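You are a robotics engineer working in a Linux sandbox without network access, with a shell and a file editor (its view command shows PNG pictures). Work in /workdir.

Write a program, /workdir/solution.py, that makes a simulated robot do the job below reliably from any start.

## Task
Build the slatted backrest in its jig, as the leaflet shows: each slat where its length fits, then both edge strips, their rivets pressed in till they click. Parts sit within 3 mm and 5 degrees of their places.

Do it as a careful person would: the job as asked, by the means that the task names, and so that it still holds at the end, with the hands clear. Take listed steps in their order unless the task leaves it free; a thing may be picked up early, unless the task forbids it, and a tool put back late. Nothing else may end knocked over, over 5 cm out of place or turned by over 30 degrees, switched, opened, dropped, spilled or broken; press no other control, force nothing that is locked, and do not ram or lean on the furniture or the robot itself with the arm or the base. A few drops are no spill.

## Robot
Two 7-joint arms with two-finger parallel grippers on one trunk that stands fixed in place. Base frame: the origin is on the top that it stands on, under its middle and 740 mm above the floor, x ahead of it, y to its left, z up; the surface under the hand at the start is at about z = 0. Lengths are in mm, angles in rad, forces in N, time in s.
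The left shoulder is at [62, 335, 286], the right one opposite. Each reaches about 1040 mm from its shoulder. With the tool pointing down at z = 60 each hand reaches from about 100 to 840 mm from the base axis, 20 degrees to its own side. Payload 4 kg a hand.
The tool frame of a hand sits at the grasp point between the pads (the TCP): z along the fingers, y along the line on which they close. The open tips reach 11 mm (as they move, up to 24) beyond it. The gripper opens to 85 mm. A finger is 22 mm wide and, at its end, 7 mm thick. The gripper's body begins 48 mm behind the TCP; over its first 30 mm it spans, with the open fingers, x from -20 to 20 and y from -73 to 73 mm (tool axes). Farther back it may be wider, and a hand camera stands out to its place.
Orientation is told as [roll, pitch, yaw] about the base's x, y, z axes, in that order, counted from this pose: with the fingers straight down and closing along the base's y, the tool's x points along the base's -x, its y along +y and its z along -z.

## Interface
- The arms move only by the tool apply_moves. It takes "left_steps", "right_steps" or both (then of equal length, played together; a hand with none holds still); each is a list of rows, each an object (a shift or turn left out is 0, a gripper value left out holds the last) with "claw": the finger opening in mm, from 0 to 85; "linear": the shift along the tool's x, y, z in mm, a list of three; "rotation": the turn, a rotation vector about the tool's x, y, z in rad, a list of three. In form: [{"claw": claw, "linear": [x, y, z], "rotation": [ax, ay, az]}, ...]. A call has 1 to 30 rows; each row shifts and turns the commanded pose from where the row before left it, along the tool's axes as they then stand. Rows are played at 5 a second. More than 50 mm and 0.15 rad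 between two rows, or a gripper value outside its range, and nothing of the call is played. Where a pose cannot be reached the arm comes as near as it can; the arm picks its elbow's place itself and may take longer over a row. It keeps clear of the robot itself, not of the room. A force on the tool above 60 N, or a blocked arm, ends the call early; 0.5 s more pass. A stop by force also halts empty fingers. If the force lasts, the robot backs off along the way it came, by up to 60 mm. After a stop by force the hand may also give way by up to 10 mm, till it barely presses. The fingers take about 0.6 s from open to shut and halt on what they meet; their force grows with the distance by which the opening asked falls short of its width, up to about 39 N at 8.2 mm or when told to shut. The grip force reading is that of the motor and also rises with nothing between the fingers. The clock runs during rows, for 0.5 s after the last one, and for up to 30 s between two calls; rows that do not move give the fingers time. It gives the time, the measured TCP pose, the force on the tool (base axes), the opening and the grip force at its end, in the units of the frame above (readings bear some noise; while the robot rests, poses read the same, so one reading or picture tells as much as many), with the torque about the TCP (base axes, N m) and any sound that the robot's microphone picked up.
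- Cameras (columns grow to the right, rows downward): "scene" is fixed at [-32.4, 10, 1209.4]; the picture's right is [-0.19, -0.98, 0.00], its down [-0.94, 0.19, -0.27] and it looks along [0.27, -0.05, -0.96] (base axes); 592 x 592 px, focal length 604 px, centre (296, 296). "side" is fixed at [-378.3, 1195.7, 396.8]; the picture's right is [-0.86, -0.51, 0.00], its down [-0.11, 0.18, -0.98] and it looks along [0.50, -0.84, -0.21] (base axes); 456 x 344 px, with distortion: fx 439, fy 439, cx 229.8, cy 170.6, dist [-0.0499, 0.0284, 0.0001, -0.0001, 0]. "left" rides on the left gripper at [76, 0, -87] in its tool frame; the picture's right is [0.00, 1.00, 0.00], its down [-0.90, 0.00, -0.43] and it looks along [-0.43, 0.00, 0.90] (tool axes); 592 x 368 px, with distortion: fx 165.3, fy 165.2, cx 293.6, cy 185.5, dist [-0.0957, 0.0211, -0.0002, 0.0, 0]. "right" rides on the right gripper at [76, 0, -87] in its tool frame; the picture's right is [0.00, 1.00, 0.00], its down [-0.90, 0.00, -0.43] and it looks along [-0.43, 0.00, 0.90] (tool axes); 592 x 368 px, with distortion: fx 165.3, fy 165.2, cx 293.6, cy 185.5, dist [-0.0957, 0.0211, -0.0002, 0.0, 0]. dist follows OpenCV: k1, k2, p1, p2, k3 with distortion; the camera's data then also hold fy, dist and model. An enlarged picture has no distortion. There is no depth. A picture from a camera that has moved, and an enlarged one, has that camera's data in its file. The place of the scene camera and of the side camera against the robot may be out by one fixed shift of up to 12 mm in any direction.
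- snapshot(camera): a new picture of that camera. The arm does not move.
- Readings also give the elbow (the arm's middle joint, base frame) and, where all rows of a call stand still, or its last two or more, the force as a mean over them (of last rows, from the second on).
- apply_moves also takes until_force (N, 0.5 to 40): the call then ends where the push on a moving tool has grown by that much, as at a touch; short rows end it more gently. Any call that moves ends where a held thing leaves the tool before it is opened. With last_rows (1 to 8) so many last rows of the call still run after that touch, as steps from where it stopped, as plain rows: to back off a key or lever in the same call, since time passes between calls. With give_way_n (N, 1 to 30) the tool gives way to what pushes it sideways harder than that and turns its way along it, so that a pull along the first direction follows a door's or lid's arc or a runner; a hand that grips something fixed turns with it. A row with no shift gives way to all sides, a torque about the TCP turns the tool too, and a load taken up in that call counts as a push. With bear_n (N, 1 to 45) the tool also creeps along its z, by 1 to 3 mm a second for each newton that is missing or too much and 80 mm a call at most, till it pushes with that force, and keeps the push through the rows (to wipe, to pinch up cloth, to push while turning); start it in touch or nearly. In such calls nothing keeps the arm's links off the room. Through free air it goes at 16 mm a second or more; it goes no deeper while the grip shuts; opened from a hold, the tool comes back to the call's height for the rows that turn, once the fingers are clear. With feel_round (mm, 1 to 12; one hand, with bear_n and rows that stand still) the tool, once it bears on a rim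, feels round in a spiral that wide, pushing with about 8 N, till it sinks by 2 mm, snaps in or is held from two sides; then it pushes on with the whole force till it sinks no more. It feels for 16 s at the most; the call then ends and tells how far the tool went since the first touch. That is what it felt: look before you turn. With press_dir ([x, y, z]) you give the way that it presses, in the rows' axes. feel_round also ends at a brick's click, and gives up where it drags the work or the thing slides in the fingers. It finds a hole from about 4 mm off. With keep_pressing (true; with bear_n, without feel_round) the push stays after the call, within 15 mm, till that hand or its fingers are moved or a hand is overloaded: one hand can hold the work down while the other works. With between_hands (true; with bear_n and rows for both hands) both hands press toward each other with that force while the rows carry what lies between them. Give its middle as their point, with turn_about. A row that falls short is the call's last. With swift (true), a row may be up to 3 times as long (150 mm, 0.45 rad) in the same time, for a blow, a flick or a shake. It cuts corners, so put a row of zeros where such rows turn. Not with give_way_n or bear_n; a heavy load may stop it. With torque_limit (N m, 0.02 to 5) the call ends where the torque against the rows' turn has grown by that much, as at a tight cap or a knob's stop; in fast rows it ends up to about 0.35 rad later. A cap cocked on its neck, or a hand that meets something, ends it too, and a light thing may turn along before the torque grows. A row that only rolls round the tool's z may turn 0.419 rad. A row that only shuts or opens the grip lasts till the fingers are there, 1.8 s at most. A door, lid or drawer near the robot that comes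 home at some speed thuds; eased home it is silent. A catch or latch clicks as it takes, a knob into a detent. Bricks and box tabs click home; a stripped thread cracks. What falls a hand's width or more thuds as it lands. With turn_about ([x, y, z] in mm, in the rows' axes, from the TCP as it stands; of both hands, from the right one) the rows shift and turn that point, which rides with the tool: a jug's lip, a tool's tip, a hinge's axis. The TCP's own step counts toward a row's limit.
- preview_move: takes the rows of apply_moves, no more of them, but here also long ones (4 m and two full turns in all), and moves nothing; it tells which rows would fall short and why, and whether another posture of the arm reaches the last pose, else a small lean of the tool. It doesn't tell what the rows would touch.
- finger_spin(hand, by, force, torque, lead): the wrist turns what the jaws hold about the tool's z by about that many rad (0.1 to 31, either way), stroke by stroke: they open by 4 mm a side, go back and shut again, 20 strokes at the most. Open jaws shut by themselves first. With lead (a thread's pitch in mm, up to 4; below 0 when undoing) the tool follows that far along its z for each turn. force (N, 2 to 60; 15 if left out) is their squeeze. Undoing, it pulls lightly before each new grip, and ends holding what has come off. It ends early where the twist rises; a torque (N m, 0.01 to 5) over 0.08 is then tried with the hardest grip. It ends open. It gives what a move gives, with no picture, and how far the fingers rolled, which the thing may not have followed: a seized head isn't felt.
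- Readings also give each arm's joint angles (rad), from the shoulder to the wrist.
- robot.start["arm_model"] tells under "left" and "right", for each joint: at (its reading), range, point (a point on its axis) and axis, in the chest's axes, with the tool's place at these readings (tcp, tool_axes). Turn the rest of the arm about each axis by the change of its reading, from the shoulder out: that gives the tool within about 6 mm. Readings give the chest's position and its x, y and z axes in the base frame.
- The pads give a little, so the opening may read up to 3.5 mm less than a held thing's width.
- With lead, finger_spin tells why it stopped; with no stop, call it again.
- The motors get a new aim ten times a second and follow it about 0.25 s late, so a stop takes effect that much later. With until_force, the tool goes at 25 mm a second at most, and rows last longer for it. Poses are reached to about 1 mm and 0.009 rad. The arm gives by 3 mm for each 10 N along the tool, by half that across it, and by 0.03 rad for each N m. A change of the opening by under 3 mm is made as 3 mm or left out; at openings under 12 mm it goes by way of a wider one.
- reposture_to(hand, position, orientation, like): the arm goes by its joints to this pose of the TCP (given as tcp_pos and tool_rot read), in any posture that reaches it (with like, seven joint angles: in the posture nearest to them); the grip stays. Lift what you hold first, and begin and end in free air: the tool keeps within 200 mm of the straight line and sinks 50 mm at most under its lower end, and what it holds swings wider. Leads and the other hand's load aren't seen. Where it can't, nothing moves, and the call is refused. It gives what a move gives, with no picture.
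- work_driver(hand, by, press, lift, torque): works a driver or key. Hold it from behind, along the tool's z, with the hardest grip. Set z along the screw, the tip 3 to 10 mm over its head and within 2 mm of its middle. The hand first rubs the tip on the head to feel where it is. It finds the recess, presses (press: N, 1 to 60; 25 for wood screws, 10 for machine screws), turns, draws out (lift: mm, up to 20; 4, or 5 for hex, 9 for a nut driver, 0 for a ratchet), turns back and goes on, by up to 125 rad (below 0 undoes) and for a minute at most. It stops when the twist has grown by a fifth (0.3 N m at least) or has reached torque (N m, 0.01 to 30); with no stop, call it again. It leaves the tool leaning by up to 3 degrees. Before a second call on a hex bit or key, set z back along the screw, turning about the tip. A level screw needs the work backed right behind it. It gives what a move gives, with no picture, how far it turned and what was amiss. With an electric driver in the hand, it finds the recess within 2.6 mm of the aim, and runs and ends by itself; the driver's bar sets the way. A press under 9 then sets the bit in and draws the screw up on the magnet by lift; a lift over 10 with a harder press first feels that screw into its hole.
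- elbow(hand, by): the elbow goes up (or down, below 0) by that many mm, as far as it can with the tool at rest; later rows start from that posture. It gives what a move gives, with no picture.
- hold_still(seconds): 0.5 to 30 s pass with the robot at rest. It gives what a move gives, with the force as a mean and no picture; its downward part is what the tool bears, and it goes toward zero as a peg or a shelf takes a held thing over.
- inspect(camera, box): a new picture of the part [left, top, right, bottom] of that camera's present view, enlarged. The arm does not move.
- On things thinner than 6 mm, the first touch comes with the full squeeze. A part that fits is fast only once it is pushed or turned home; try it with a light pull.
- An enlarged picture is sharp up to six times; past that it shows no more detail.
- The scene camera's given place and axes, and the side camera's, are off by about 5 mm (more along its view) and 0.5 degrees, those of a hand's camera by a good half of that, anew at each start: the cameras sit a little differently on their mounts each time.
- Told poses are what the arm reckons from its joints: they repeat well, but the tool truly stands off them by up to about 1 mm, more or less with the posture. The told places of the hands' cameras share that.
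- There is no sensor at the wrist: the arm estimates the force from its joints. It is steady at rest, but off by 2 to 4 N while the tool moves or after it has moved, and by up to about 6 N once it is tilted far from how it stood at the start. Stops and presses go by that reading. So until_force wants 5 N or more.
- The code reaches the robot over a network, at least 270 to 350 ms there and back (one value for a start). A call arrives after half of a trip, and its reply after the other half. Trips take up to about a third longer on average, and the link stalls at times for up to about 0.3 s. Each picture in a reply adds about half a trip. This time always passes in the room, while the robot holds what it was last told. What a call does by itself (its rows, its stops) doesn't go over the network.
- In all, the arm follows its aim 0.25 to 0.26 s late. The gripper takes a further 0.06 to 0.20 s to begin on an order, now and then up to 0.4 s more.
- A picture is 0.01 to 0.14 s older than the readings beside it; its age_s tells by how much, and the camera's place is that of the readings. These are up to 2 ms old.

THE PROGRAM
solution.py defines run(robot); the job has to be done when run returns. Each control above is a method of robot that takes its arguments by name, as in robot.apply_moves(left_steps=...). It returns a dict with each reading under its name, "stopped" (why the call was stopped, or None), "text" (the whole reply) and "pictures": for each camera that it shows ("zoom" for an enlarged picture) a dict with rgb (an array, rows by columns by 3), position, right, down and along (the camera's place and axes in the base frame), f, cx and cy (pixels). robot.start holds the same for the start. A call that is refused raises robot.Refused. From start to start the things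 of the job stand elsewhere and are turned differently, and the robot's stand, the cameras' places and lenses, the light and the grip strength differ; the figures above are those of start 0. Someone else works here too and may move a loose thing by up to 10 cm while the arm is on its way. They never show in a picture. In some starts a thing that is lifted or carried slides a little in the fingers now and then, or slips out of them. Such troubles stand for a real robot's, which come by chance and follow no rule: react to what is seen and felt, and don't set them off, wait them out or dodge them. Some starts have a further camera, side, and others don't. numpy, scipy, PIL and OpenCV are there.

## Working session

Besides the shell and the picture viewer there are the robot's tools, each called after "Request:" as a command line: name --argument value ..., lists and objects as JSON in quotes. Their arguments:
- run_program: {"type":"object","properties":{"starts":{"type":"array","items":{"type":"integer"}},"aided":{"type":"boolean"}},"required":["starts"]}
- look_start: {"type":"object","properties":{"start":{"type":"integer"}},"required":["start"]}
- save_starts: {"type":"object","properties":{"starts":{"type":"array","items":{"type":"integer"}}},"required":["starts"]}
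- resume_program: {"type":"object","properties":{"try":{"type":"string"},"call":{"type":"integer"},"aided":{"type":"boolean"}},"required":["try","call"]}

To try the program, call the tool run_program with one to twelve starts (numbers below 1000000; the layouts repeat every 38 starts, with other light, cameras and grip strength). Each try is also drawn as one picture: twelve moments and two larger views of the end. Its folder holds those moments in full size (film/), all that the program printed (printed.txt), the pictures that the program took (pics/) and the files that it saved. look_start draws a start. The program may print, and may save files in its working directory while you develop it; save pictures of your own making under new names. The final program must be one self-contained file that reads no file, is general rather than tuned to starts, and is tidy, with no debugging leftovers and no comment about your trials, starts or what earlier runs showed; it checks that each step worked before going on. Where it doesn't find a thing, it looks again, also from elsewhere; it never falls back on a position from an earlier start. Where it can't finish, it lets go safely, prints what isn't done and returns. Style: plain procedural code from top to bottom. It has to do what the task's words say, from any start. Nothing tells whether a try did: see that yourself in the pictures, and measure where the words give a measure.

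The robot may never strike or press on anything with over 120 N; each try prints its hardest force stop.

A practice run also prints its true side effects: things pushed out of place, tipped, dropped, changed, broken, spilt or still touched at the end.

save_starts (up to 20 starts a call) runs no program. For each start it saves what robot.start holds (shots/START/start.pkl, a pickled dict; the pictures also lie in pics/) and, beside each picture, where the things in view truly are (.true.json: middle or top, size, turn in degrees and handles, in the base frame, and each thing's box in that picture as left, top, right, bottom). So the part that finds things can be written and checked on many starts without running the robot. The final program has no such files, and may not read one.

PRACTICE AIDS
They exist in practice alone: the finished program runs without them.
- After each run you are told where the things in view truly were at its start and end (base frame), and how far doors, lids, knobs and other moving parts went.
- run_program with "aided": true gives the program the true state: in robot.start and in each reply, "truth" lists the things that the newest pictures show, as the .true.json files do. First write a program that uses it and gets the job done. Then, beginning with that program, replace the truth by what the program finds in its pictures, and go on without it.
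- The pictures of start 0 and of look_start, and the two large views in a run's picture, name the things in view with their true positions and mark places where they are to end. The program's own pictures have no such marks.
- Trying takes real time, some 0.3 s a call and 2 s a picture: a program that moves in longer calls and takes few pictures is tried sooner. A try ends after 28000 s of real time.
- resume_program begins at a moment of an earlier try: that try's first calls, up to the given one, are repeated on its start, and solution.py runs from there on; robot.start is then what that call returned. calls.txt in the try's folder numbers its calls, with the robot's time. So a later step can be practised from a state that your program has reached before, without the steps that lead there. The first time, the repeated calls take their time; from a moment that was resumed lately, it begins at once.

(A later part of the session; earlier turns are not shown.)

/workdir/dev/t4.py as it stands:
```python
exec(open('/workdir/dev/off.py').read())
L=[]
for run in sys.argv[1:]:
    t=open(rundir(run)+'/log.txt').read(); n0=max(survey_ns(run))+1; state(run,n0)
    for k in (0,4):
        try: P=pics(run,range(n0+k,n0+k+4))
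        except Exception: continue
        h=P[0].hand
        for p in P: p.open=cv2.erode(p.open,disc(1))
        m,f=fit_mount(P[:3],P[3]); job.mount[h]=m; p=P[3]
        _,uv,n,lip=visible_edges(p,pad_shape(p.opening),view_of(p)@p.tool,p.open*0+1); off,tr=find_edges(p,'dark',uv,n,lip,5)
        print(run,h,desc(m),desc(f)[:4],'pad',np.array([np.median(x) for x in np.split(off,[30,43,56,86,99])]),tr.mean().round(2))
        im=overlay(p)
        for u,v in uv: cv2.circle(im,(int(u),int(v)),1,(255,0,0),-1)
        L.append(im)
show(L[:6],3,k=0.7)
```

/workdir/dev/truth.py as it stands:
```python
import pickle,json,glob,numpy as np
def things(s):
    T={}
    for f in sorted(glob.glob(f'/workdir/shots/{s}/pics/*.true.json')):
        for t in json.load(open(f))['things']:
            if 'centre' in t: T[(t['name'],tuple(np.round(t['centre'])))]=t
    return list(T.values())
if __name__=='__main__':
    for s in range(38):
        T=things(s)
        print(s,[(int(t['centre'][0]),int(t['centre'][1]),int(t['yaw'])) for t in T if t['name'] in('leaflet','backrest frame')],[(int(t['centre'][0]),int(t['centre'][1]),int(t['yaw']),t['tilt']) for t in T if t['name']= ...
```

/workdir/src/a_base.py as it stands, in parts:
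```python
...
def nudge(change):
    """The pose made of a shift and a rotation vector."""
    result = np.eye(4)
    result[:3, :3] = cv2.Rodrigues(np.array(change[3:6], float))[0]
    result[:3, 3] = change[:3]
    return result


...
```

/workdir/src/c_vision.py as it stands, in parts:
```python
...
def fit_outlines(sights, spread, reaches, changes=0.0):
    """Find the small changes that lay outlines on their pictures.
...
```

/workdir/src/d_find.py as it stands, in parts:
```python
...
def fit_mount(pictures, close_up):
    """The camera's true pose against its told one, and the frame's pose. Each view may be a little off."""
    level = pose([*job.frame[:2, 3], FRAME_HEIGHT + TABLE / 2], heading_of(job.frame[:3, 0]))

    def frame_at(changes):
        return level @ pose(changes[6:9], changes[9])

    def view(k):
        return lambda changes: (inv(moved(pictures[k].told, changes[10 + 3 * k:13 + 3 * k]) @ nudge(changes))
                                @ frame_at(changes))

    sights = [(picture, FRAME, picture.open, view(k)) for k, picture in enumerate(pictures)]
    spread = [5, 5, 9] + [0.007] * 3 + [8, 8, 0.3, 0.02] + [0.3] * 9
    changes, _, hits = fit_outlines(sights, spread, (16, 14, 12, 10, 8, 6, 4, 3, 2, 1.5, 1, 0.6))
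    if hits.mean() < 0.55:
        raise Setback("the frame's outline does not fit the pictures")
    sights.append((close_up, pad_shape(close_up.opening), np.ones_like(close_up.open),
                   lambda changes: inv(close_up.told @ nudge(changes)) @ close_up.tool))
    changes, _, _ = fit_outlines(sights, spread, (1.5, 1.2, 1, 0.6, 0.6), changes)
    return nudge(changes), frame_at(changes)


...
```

View /workdir/view/a.png

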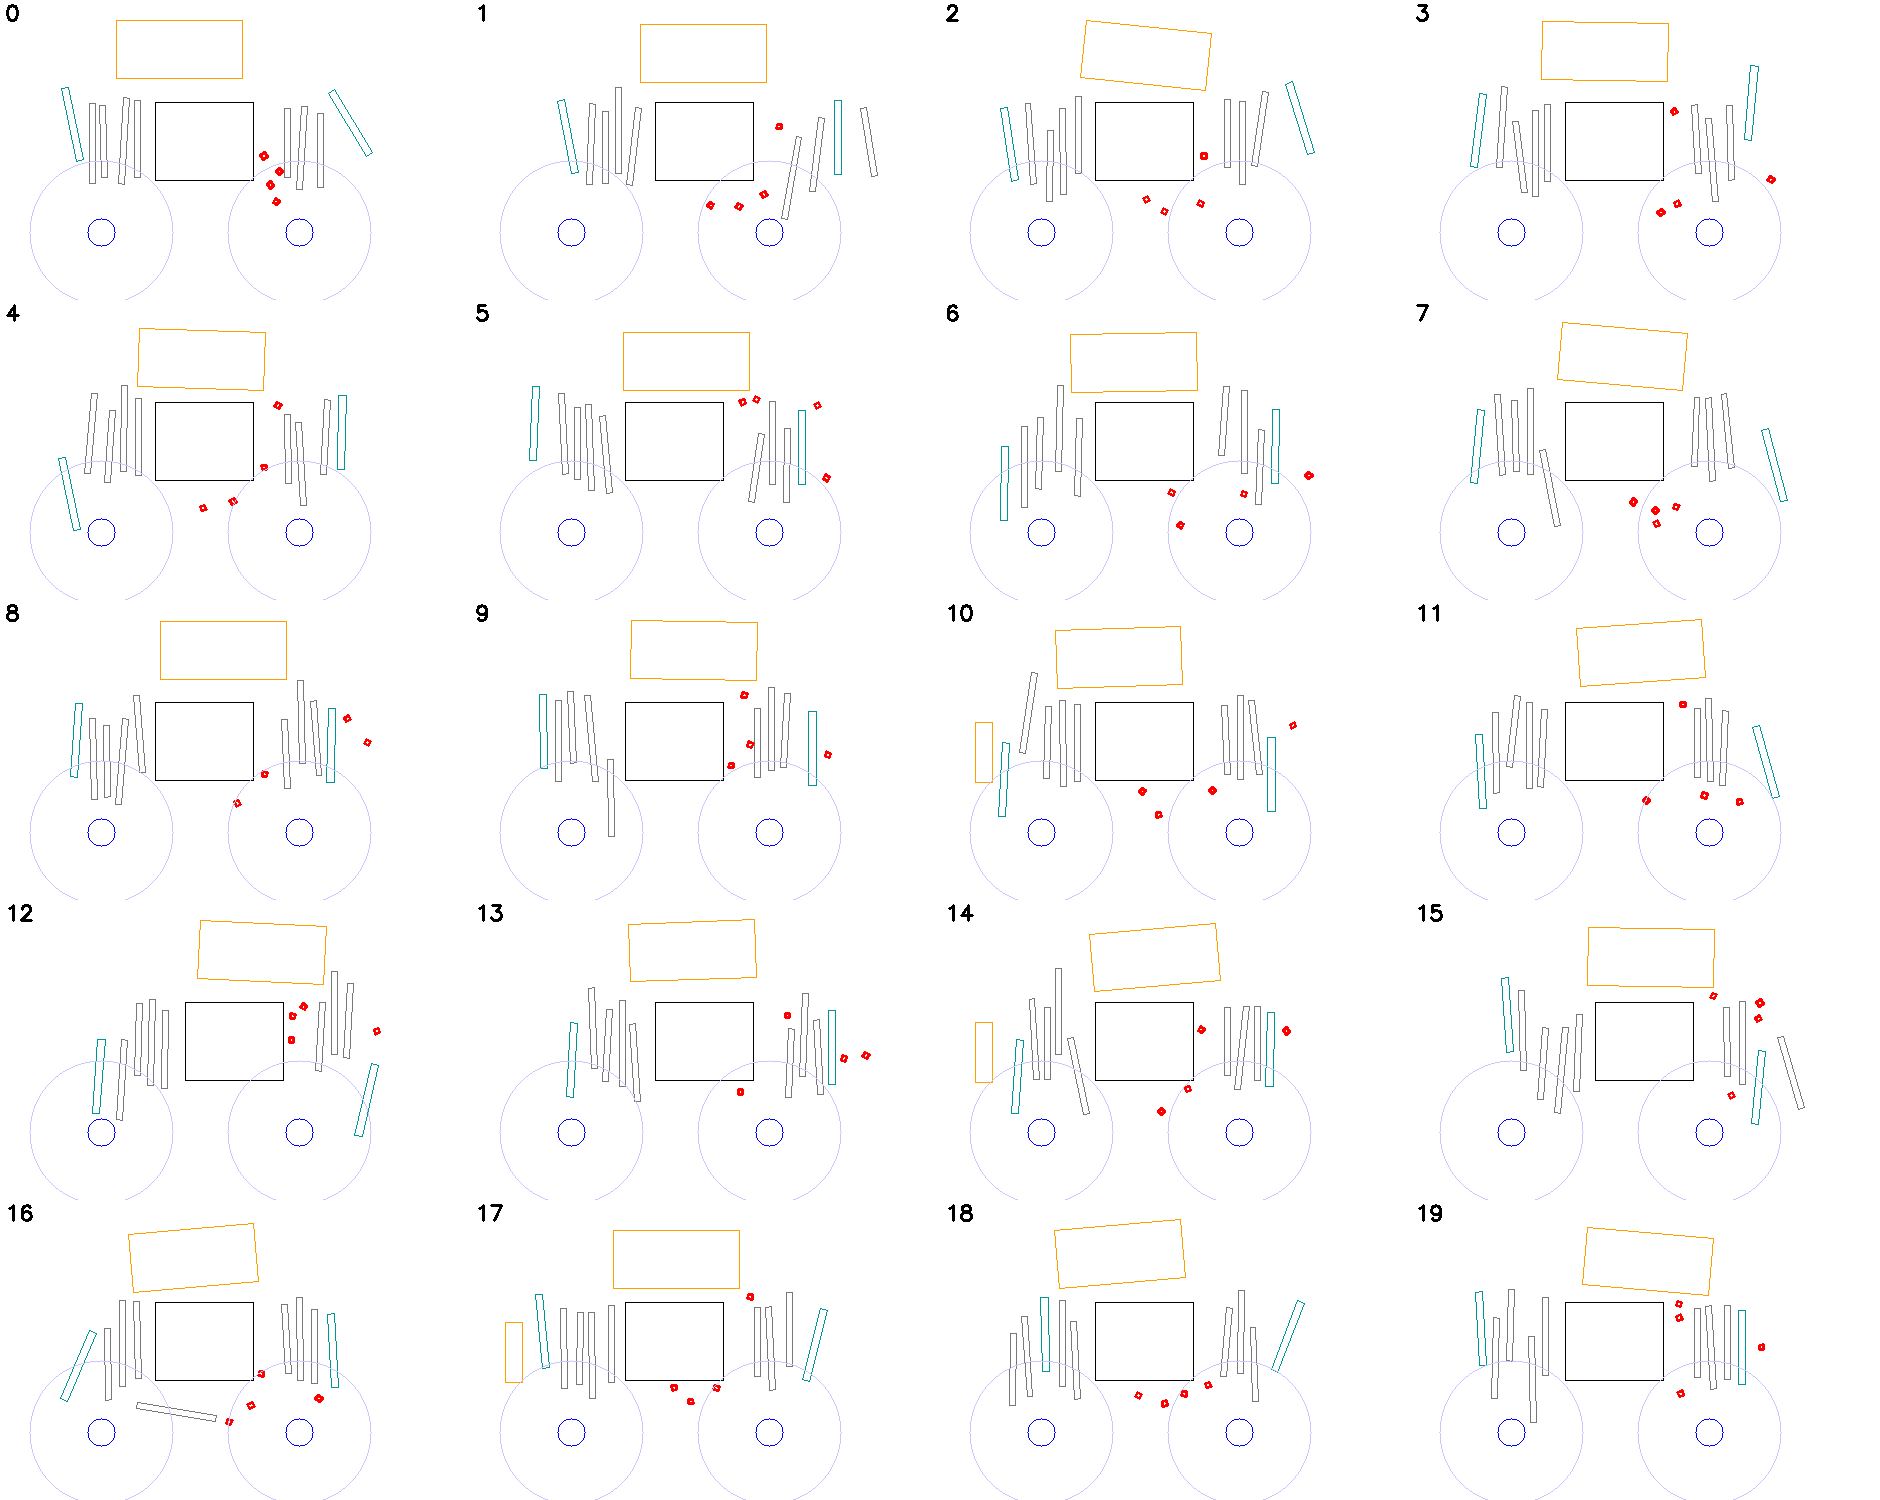

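```bash
cd /workdir && python dev/truth.py
```

```text
0 [(668, 67, -90), (361, -15, -90)] [(161, -254, 143, 93), (261, -265, 45, 78), (313, -213, -47, 72), (217, -235, 130, 73)]
1 [(655, -111, -90), (361, -115, -90)] [(412, -364, -93, 93), (149, -136, -129, 93), (146, -230, 151, 93), (185, -313, -148, 93)]
2 [(361, -15, -90), (648, -20, -96)] [(169, -21, -151, 93), (127, -82, -115, 93), (156, -203, -114, 93), (313, -214, -91, 73)]
3 [(361, -15, -90), (662, 16, -91)] [(234, -537, 143, 93), (124, -170, -136, 93), (154, -224, -163, 93), (461, -214, -53, 93)]
4 [(635, -4, -92), (361, -15, -90)] [(140, -11, -165, 93), (275, -214, -84, 73), (162, -110, -150, 93), (482, -260, -117, 93)]
5 [(629, -54, -90), (361, -15, -90)] [(240, -522, -122, 93), (502, -289, -122, 93), (481, -491, 28, 93), (493, -243, -67, 93)]
6 [(626, 20, -89), (361, -15, -90)] [(82, -136, -125, 93), (192, -106, 160, 93), (186, -346, -11, 93), (249, -563, -135, 93)]
7 [(361, -15, -90), (645, -42, -95)] [(132, -152, 137, 93), (87, -154, 114, 93), (160, -79, -131, 93), (143, -221, -14, 93)]
8 [(665, -79, -90), (361, -15, -90)] [(437, -492, 31, 93), (156, -125, -163, 93), (253, -216, -97, 93), (357, -559, -25, 93)]
9 [(664, -81, -91), (361, -15, -90)] [(318, -527, -107, 93), (351, -268, -107, 93), (282, -204, -92, 111), (516, -248, -100, 93)]
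10 [(641, 70, -88), (361, -15, -90)] [(198, -242, -137, 93), (414, -510, -67, 93), (118, -63, -172, 93), (196, -8, -41, 93)]
11 [(657, -103, -86), (361, -15, -90)] [(161, -433, -82, 93), (165, -122, 140, 93), (182, -315, 169, 93), (485, -243, -90, 93)]
12 [(658, -206, -93), (361, -115, -90)] [(367, -305, -87, 109), (446, -309, -92, 93), (396, -590, 18, 93), (478, -346, -125, 93)]
13 [(664, -75, -88), (361, -115, -90)] [(194, -235, 179, 180), (315, -653, 146, 93), (305, -580, -15, 93), (449, -392, -91, 93)]
14 [(361, -15, -90), (642, -50, -85)] [(401, -204, -126, 111), (203, -159, -165, 107), (397, -489, 43, 93), (128, -72, -142, 93)]
15 [(642, -137, -91), (361, -115, -90)] [(513, -345, -19, 93), (181, -405, -153, 93), (490, -500, -54, 93), (437, -494, 29, 93)]
16 [(361, -15, -90), (641, 22, -85)] [(147, -170, -154, 93), (93, -98, -18, 93), (254, -204, -100, 110), (171, -397, -133, 93)]
17 [(361, -15, -90), (634, -21, -90)] [(511, -268, -94, 93), (162, -69, -178, 93), (206, -155, 168, 109), (207, -14, -172, 113)]
18 [(361, -15, -90), (654, 66, -85)] [(182, 6, 156, 93), (155, -82, 98, 93), (187, -147, 174, 93), (217, -228, 107, 73)]
19 [(361, -15, -90), (628, -127, -95)] [(487, -230, -11, 93), (441, -231, 15, 93), (343, -505, -175, 93), (187, -236, -158, 93)]
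20 [(634, 110, -88), (361, -15, -90)] [(166, -83, 179, 93), (495, -268, 17, 93), (144, -265, -142, 93), (169, -209, -71, 93)]
21 [(603, -138, -91), (311, -65, -90)] [(108, -197, -53, 93), (29, -176, -86, 93), (381, -268, -38, 93), (141, -267, -98, 93)]
22 [(658, -34, -90), (361, -15, -90)] [(156, 34, -103, 93), (86, -73, 132, 93), (335, -215, -110, 93), (445, -206, -104, 105)]
23 [(641, 13, -85), (361, -15, -90)] [(316, -217, -87, 93), (210, -519, -24, 93), (181, -250, -53, 93), (160, -178, -105, 93)]
24 [(651, -16, -94), (361, -15, -90)] [(443, -230, -45, 73), (166, -77, -120, 93), (484, -486, -148, 93), (154, -177, -104, 93)]
25 [(361, -15, -90), (662, -36, -88)] [(159, -336, 20, 93), (344, -473, -72, 93), (146, -112, 150, 93), (108, -266, -156, 93)]
26 [(361, -15, -90), (656, -67, -88)] [(434, -245, -150, 93), (143, -187, -179, 93), (183, -16, 134, 93), (341, -221, -124, 93)]
27 [] [(136, -609, -141, 93), (266, -765, -61, 93), (8, -565, 87, 93)]
28 [(661, -108, -91), (361, -15, -90)] [(186, -222, 100, 93), (228, -240, 116, 73), (324, -268, -43, 93), (515, -221, 31, 93)]
29 [(361, -15, -90), (659, -56, -90)] [(192, 108, -160, 93), (179, 37, 168, 93), (134, -209, 155, 93), (463, -531, -88, 93)]
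30 [(361, -65, -90), (666, -47, -89)] [(498, -305, -132, 93), (167, -100, -137, 93), (379, -262, 101, 73), (441, -271, -77, 93)]
31 [(361, -15, -90), (642, -17, -86)] [(110, -158, 128, 93), (205, -114, 173, 109), (296, -213, -54, 93), (321, -385, 15, 93)]
32 [(665, -52, -88), (361, -15, -90)] [(153, 90, 153, 93), (295, -377, -44, 93), (155, -5, 121, 93), (112, -122, -170, 93)]
33 [(639, -216, -98), (361, -115, -90)] [(206, -203, -160, 110), (418, -677, 28, 93), (204, -252, 169, 108), (379, -310, 47, 93)]
34 [(658, 62, -90), (361, -15, -90)] [(186, -239, -158, 93), (467, -250, -5, 93), (355, -218, -111, 93)]
35 [(630, 30, -90), (361, -15, -90)] [(498, -215, -99, 180), (457, -529, -1, 93), (163, -129, 172, 93), (85, -219, -163, 93)]
36 [(361, -15, -90), (632, -17, -93)] [(404, -214, -134, 93), (346, -211, 27, 93), (203, -366, 170, 93), (163, -197, -149, 93)]
37 [(646, 4, -91), (361, -15, -90)] [(134, -242, -102, 93), (531, -490, -70, 93), (233, -258, -128, 93), (574, -261, -101, 93)]
```

```bash
cd /workdir && python - <<'EOF'
import re
def sub(path, old, new, count=1):
    t=open(path).read(); assert old in t, (path, old); open(path,'w').write(t.replace(old,new,count))
sub('src/d_find.py','''[8, 8, 0.3, 0.02] + [0.3] * 9
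''','''[8, 8, 0.3, 0.02] + [0.3] * 9 + [0.04]
''')
sub('src/d_find.py','''lambda changes: inv(close_up.told @ nudge(changes)) @ close_up.tool))
    changes, _, _ = fit_outlines(sights, spread, (1.5, 1.2, 1, 0.6, 0.6), changes)''','''lambda changes: inv(close_up.told @ nudge(changes)) @ close_up.tool @ np.diag([1, 1 + changes[-1], 1, 1])))
    changes, _, _ = fit_outlines(sights, spread, (2.5, 2, 1.5, 1, 0.6, 0.6), changes)''')
EOF
sed -i 's/m,f=fit_mount(P\[:3\],P\[3\])/m,f=fit_mount(P[:3],P[3])/' dev/t4.py; python dev/t4.py 017_start0 017_start27 018_start1 018_start13 018_start14 018_start3 018_start35
```

```text
Traceback (most recent call last):
  File "/workdir/dev/t4.py", line 4, in <module>
    t=open(rundir(run)+'/log.txt').read(); n0=max(survey_ns(run))+1; state(run,n0)
                                                                     ~~~~~^^^^^^^^
  File "<string>", line 33, in state
IndexError: list index out of range
```

```bash
cd /workdir && python dev/t4.py 018_start1 018_start13 018_start14 018_start3 018_start35; ls runs/018_start1 | head -40 | tr '\n' ' '
```

```text
018_start1 left [-0.86 -4.15 -1.53  0.22 -0.07 -0.11] [ 359.93 -115.59   23.65   -0.03] pad [ 2.72 -0.71 -2.26  2.86  0.16 -0.96] 0.82
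018_start1 right [0.7  1.25 9.56 0.05 0.06 0.45] [ 361.38 -115.53   23.9     0.01] pad [ 0.84 -0.29 -0.57  0.91  0.05 -0.94] 0.81
018_start13 left [-3.06 -2.53 -0.32 -0.04 -0.04 -0.3 ] [ 361.3  -115.77   23.87    0.02] pad [ 3.41 -0.04 -1.99  3.26 -0.28 -0.22] 0.85
018_start13 right [ 2.45 -2.41 -4.44  0.2   0.16 -0.18] [ 361.21 -114.64   23.79    0.04] pad [ 2.67  0.45 -1.75  2.59  1.37 -2.33] 0.68
018_start14 left [ 0.71  1.02 -3.51 -0.22 -0.12  0.29] [360.91 -13.82  24.15   0.24] pad [ 3.86 -1.46  0.53  3.8  -0.65 -0.61] 0.86
018_start14 right [ 1.42  0.19 -7.04  0.27 -0.05  0.03] [361.06 -14.82  24.06  -0.07] pad [ 1.96 -0.33 -2.21  1.96 -0.13 -0.35] 0.88
018_start3 left [ 2.37 -0.06  0.75 -0.01  0.01 -0.3 ] [360.67 -16.09  23.83   0.07] pad [ 3.62 -0.4  -0.64  3.65  0.05 -0.13] 0.84
018_start3 right [ 0.32 -2.32  5.41 -0.13  0.31  0.24] [360.84 -14.38  24.18   0.33] pad [ 1.57 -2.11 -0.71  1.65  0.04 -0.27] 0.8
018_start35 left [ 1.    0.85  1.44  0.01  0.05 -0.28] [360.56 -15.51  23.62   0.05] pad [ 1.15 -0.26 -1.36  1.09  0.02 -1.09] 0.83
018_start35 right [ 2.39  2.49  2.89 -0.53 -0.05 -0.14] [361.83 -14.91  24.02   0.41] pad [ 3.85 -2.26 -0.46  3.93  0.03 -0.19] 0.76
calls.txt film film.png log.txt p000.pkl p001.pkl p002.pkl p003.pkl p004.pkl p005.pkl p006.pkl p007.pkl p008.pkl p009.pkl p010.pkl p011.pkl p012.pkl p013.pkl p014.pkl p015.pkl pics printed.txt room.png solution.py state008.pkl state016.pkl 
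```

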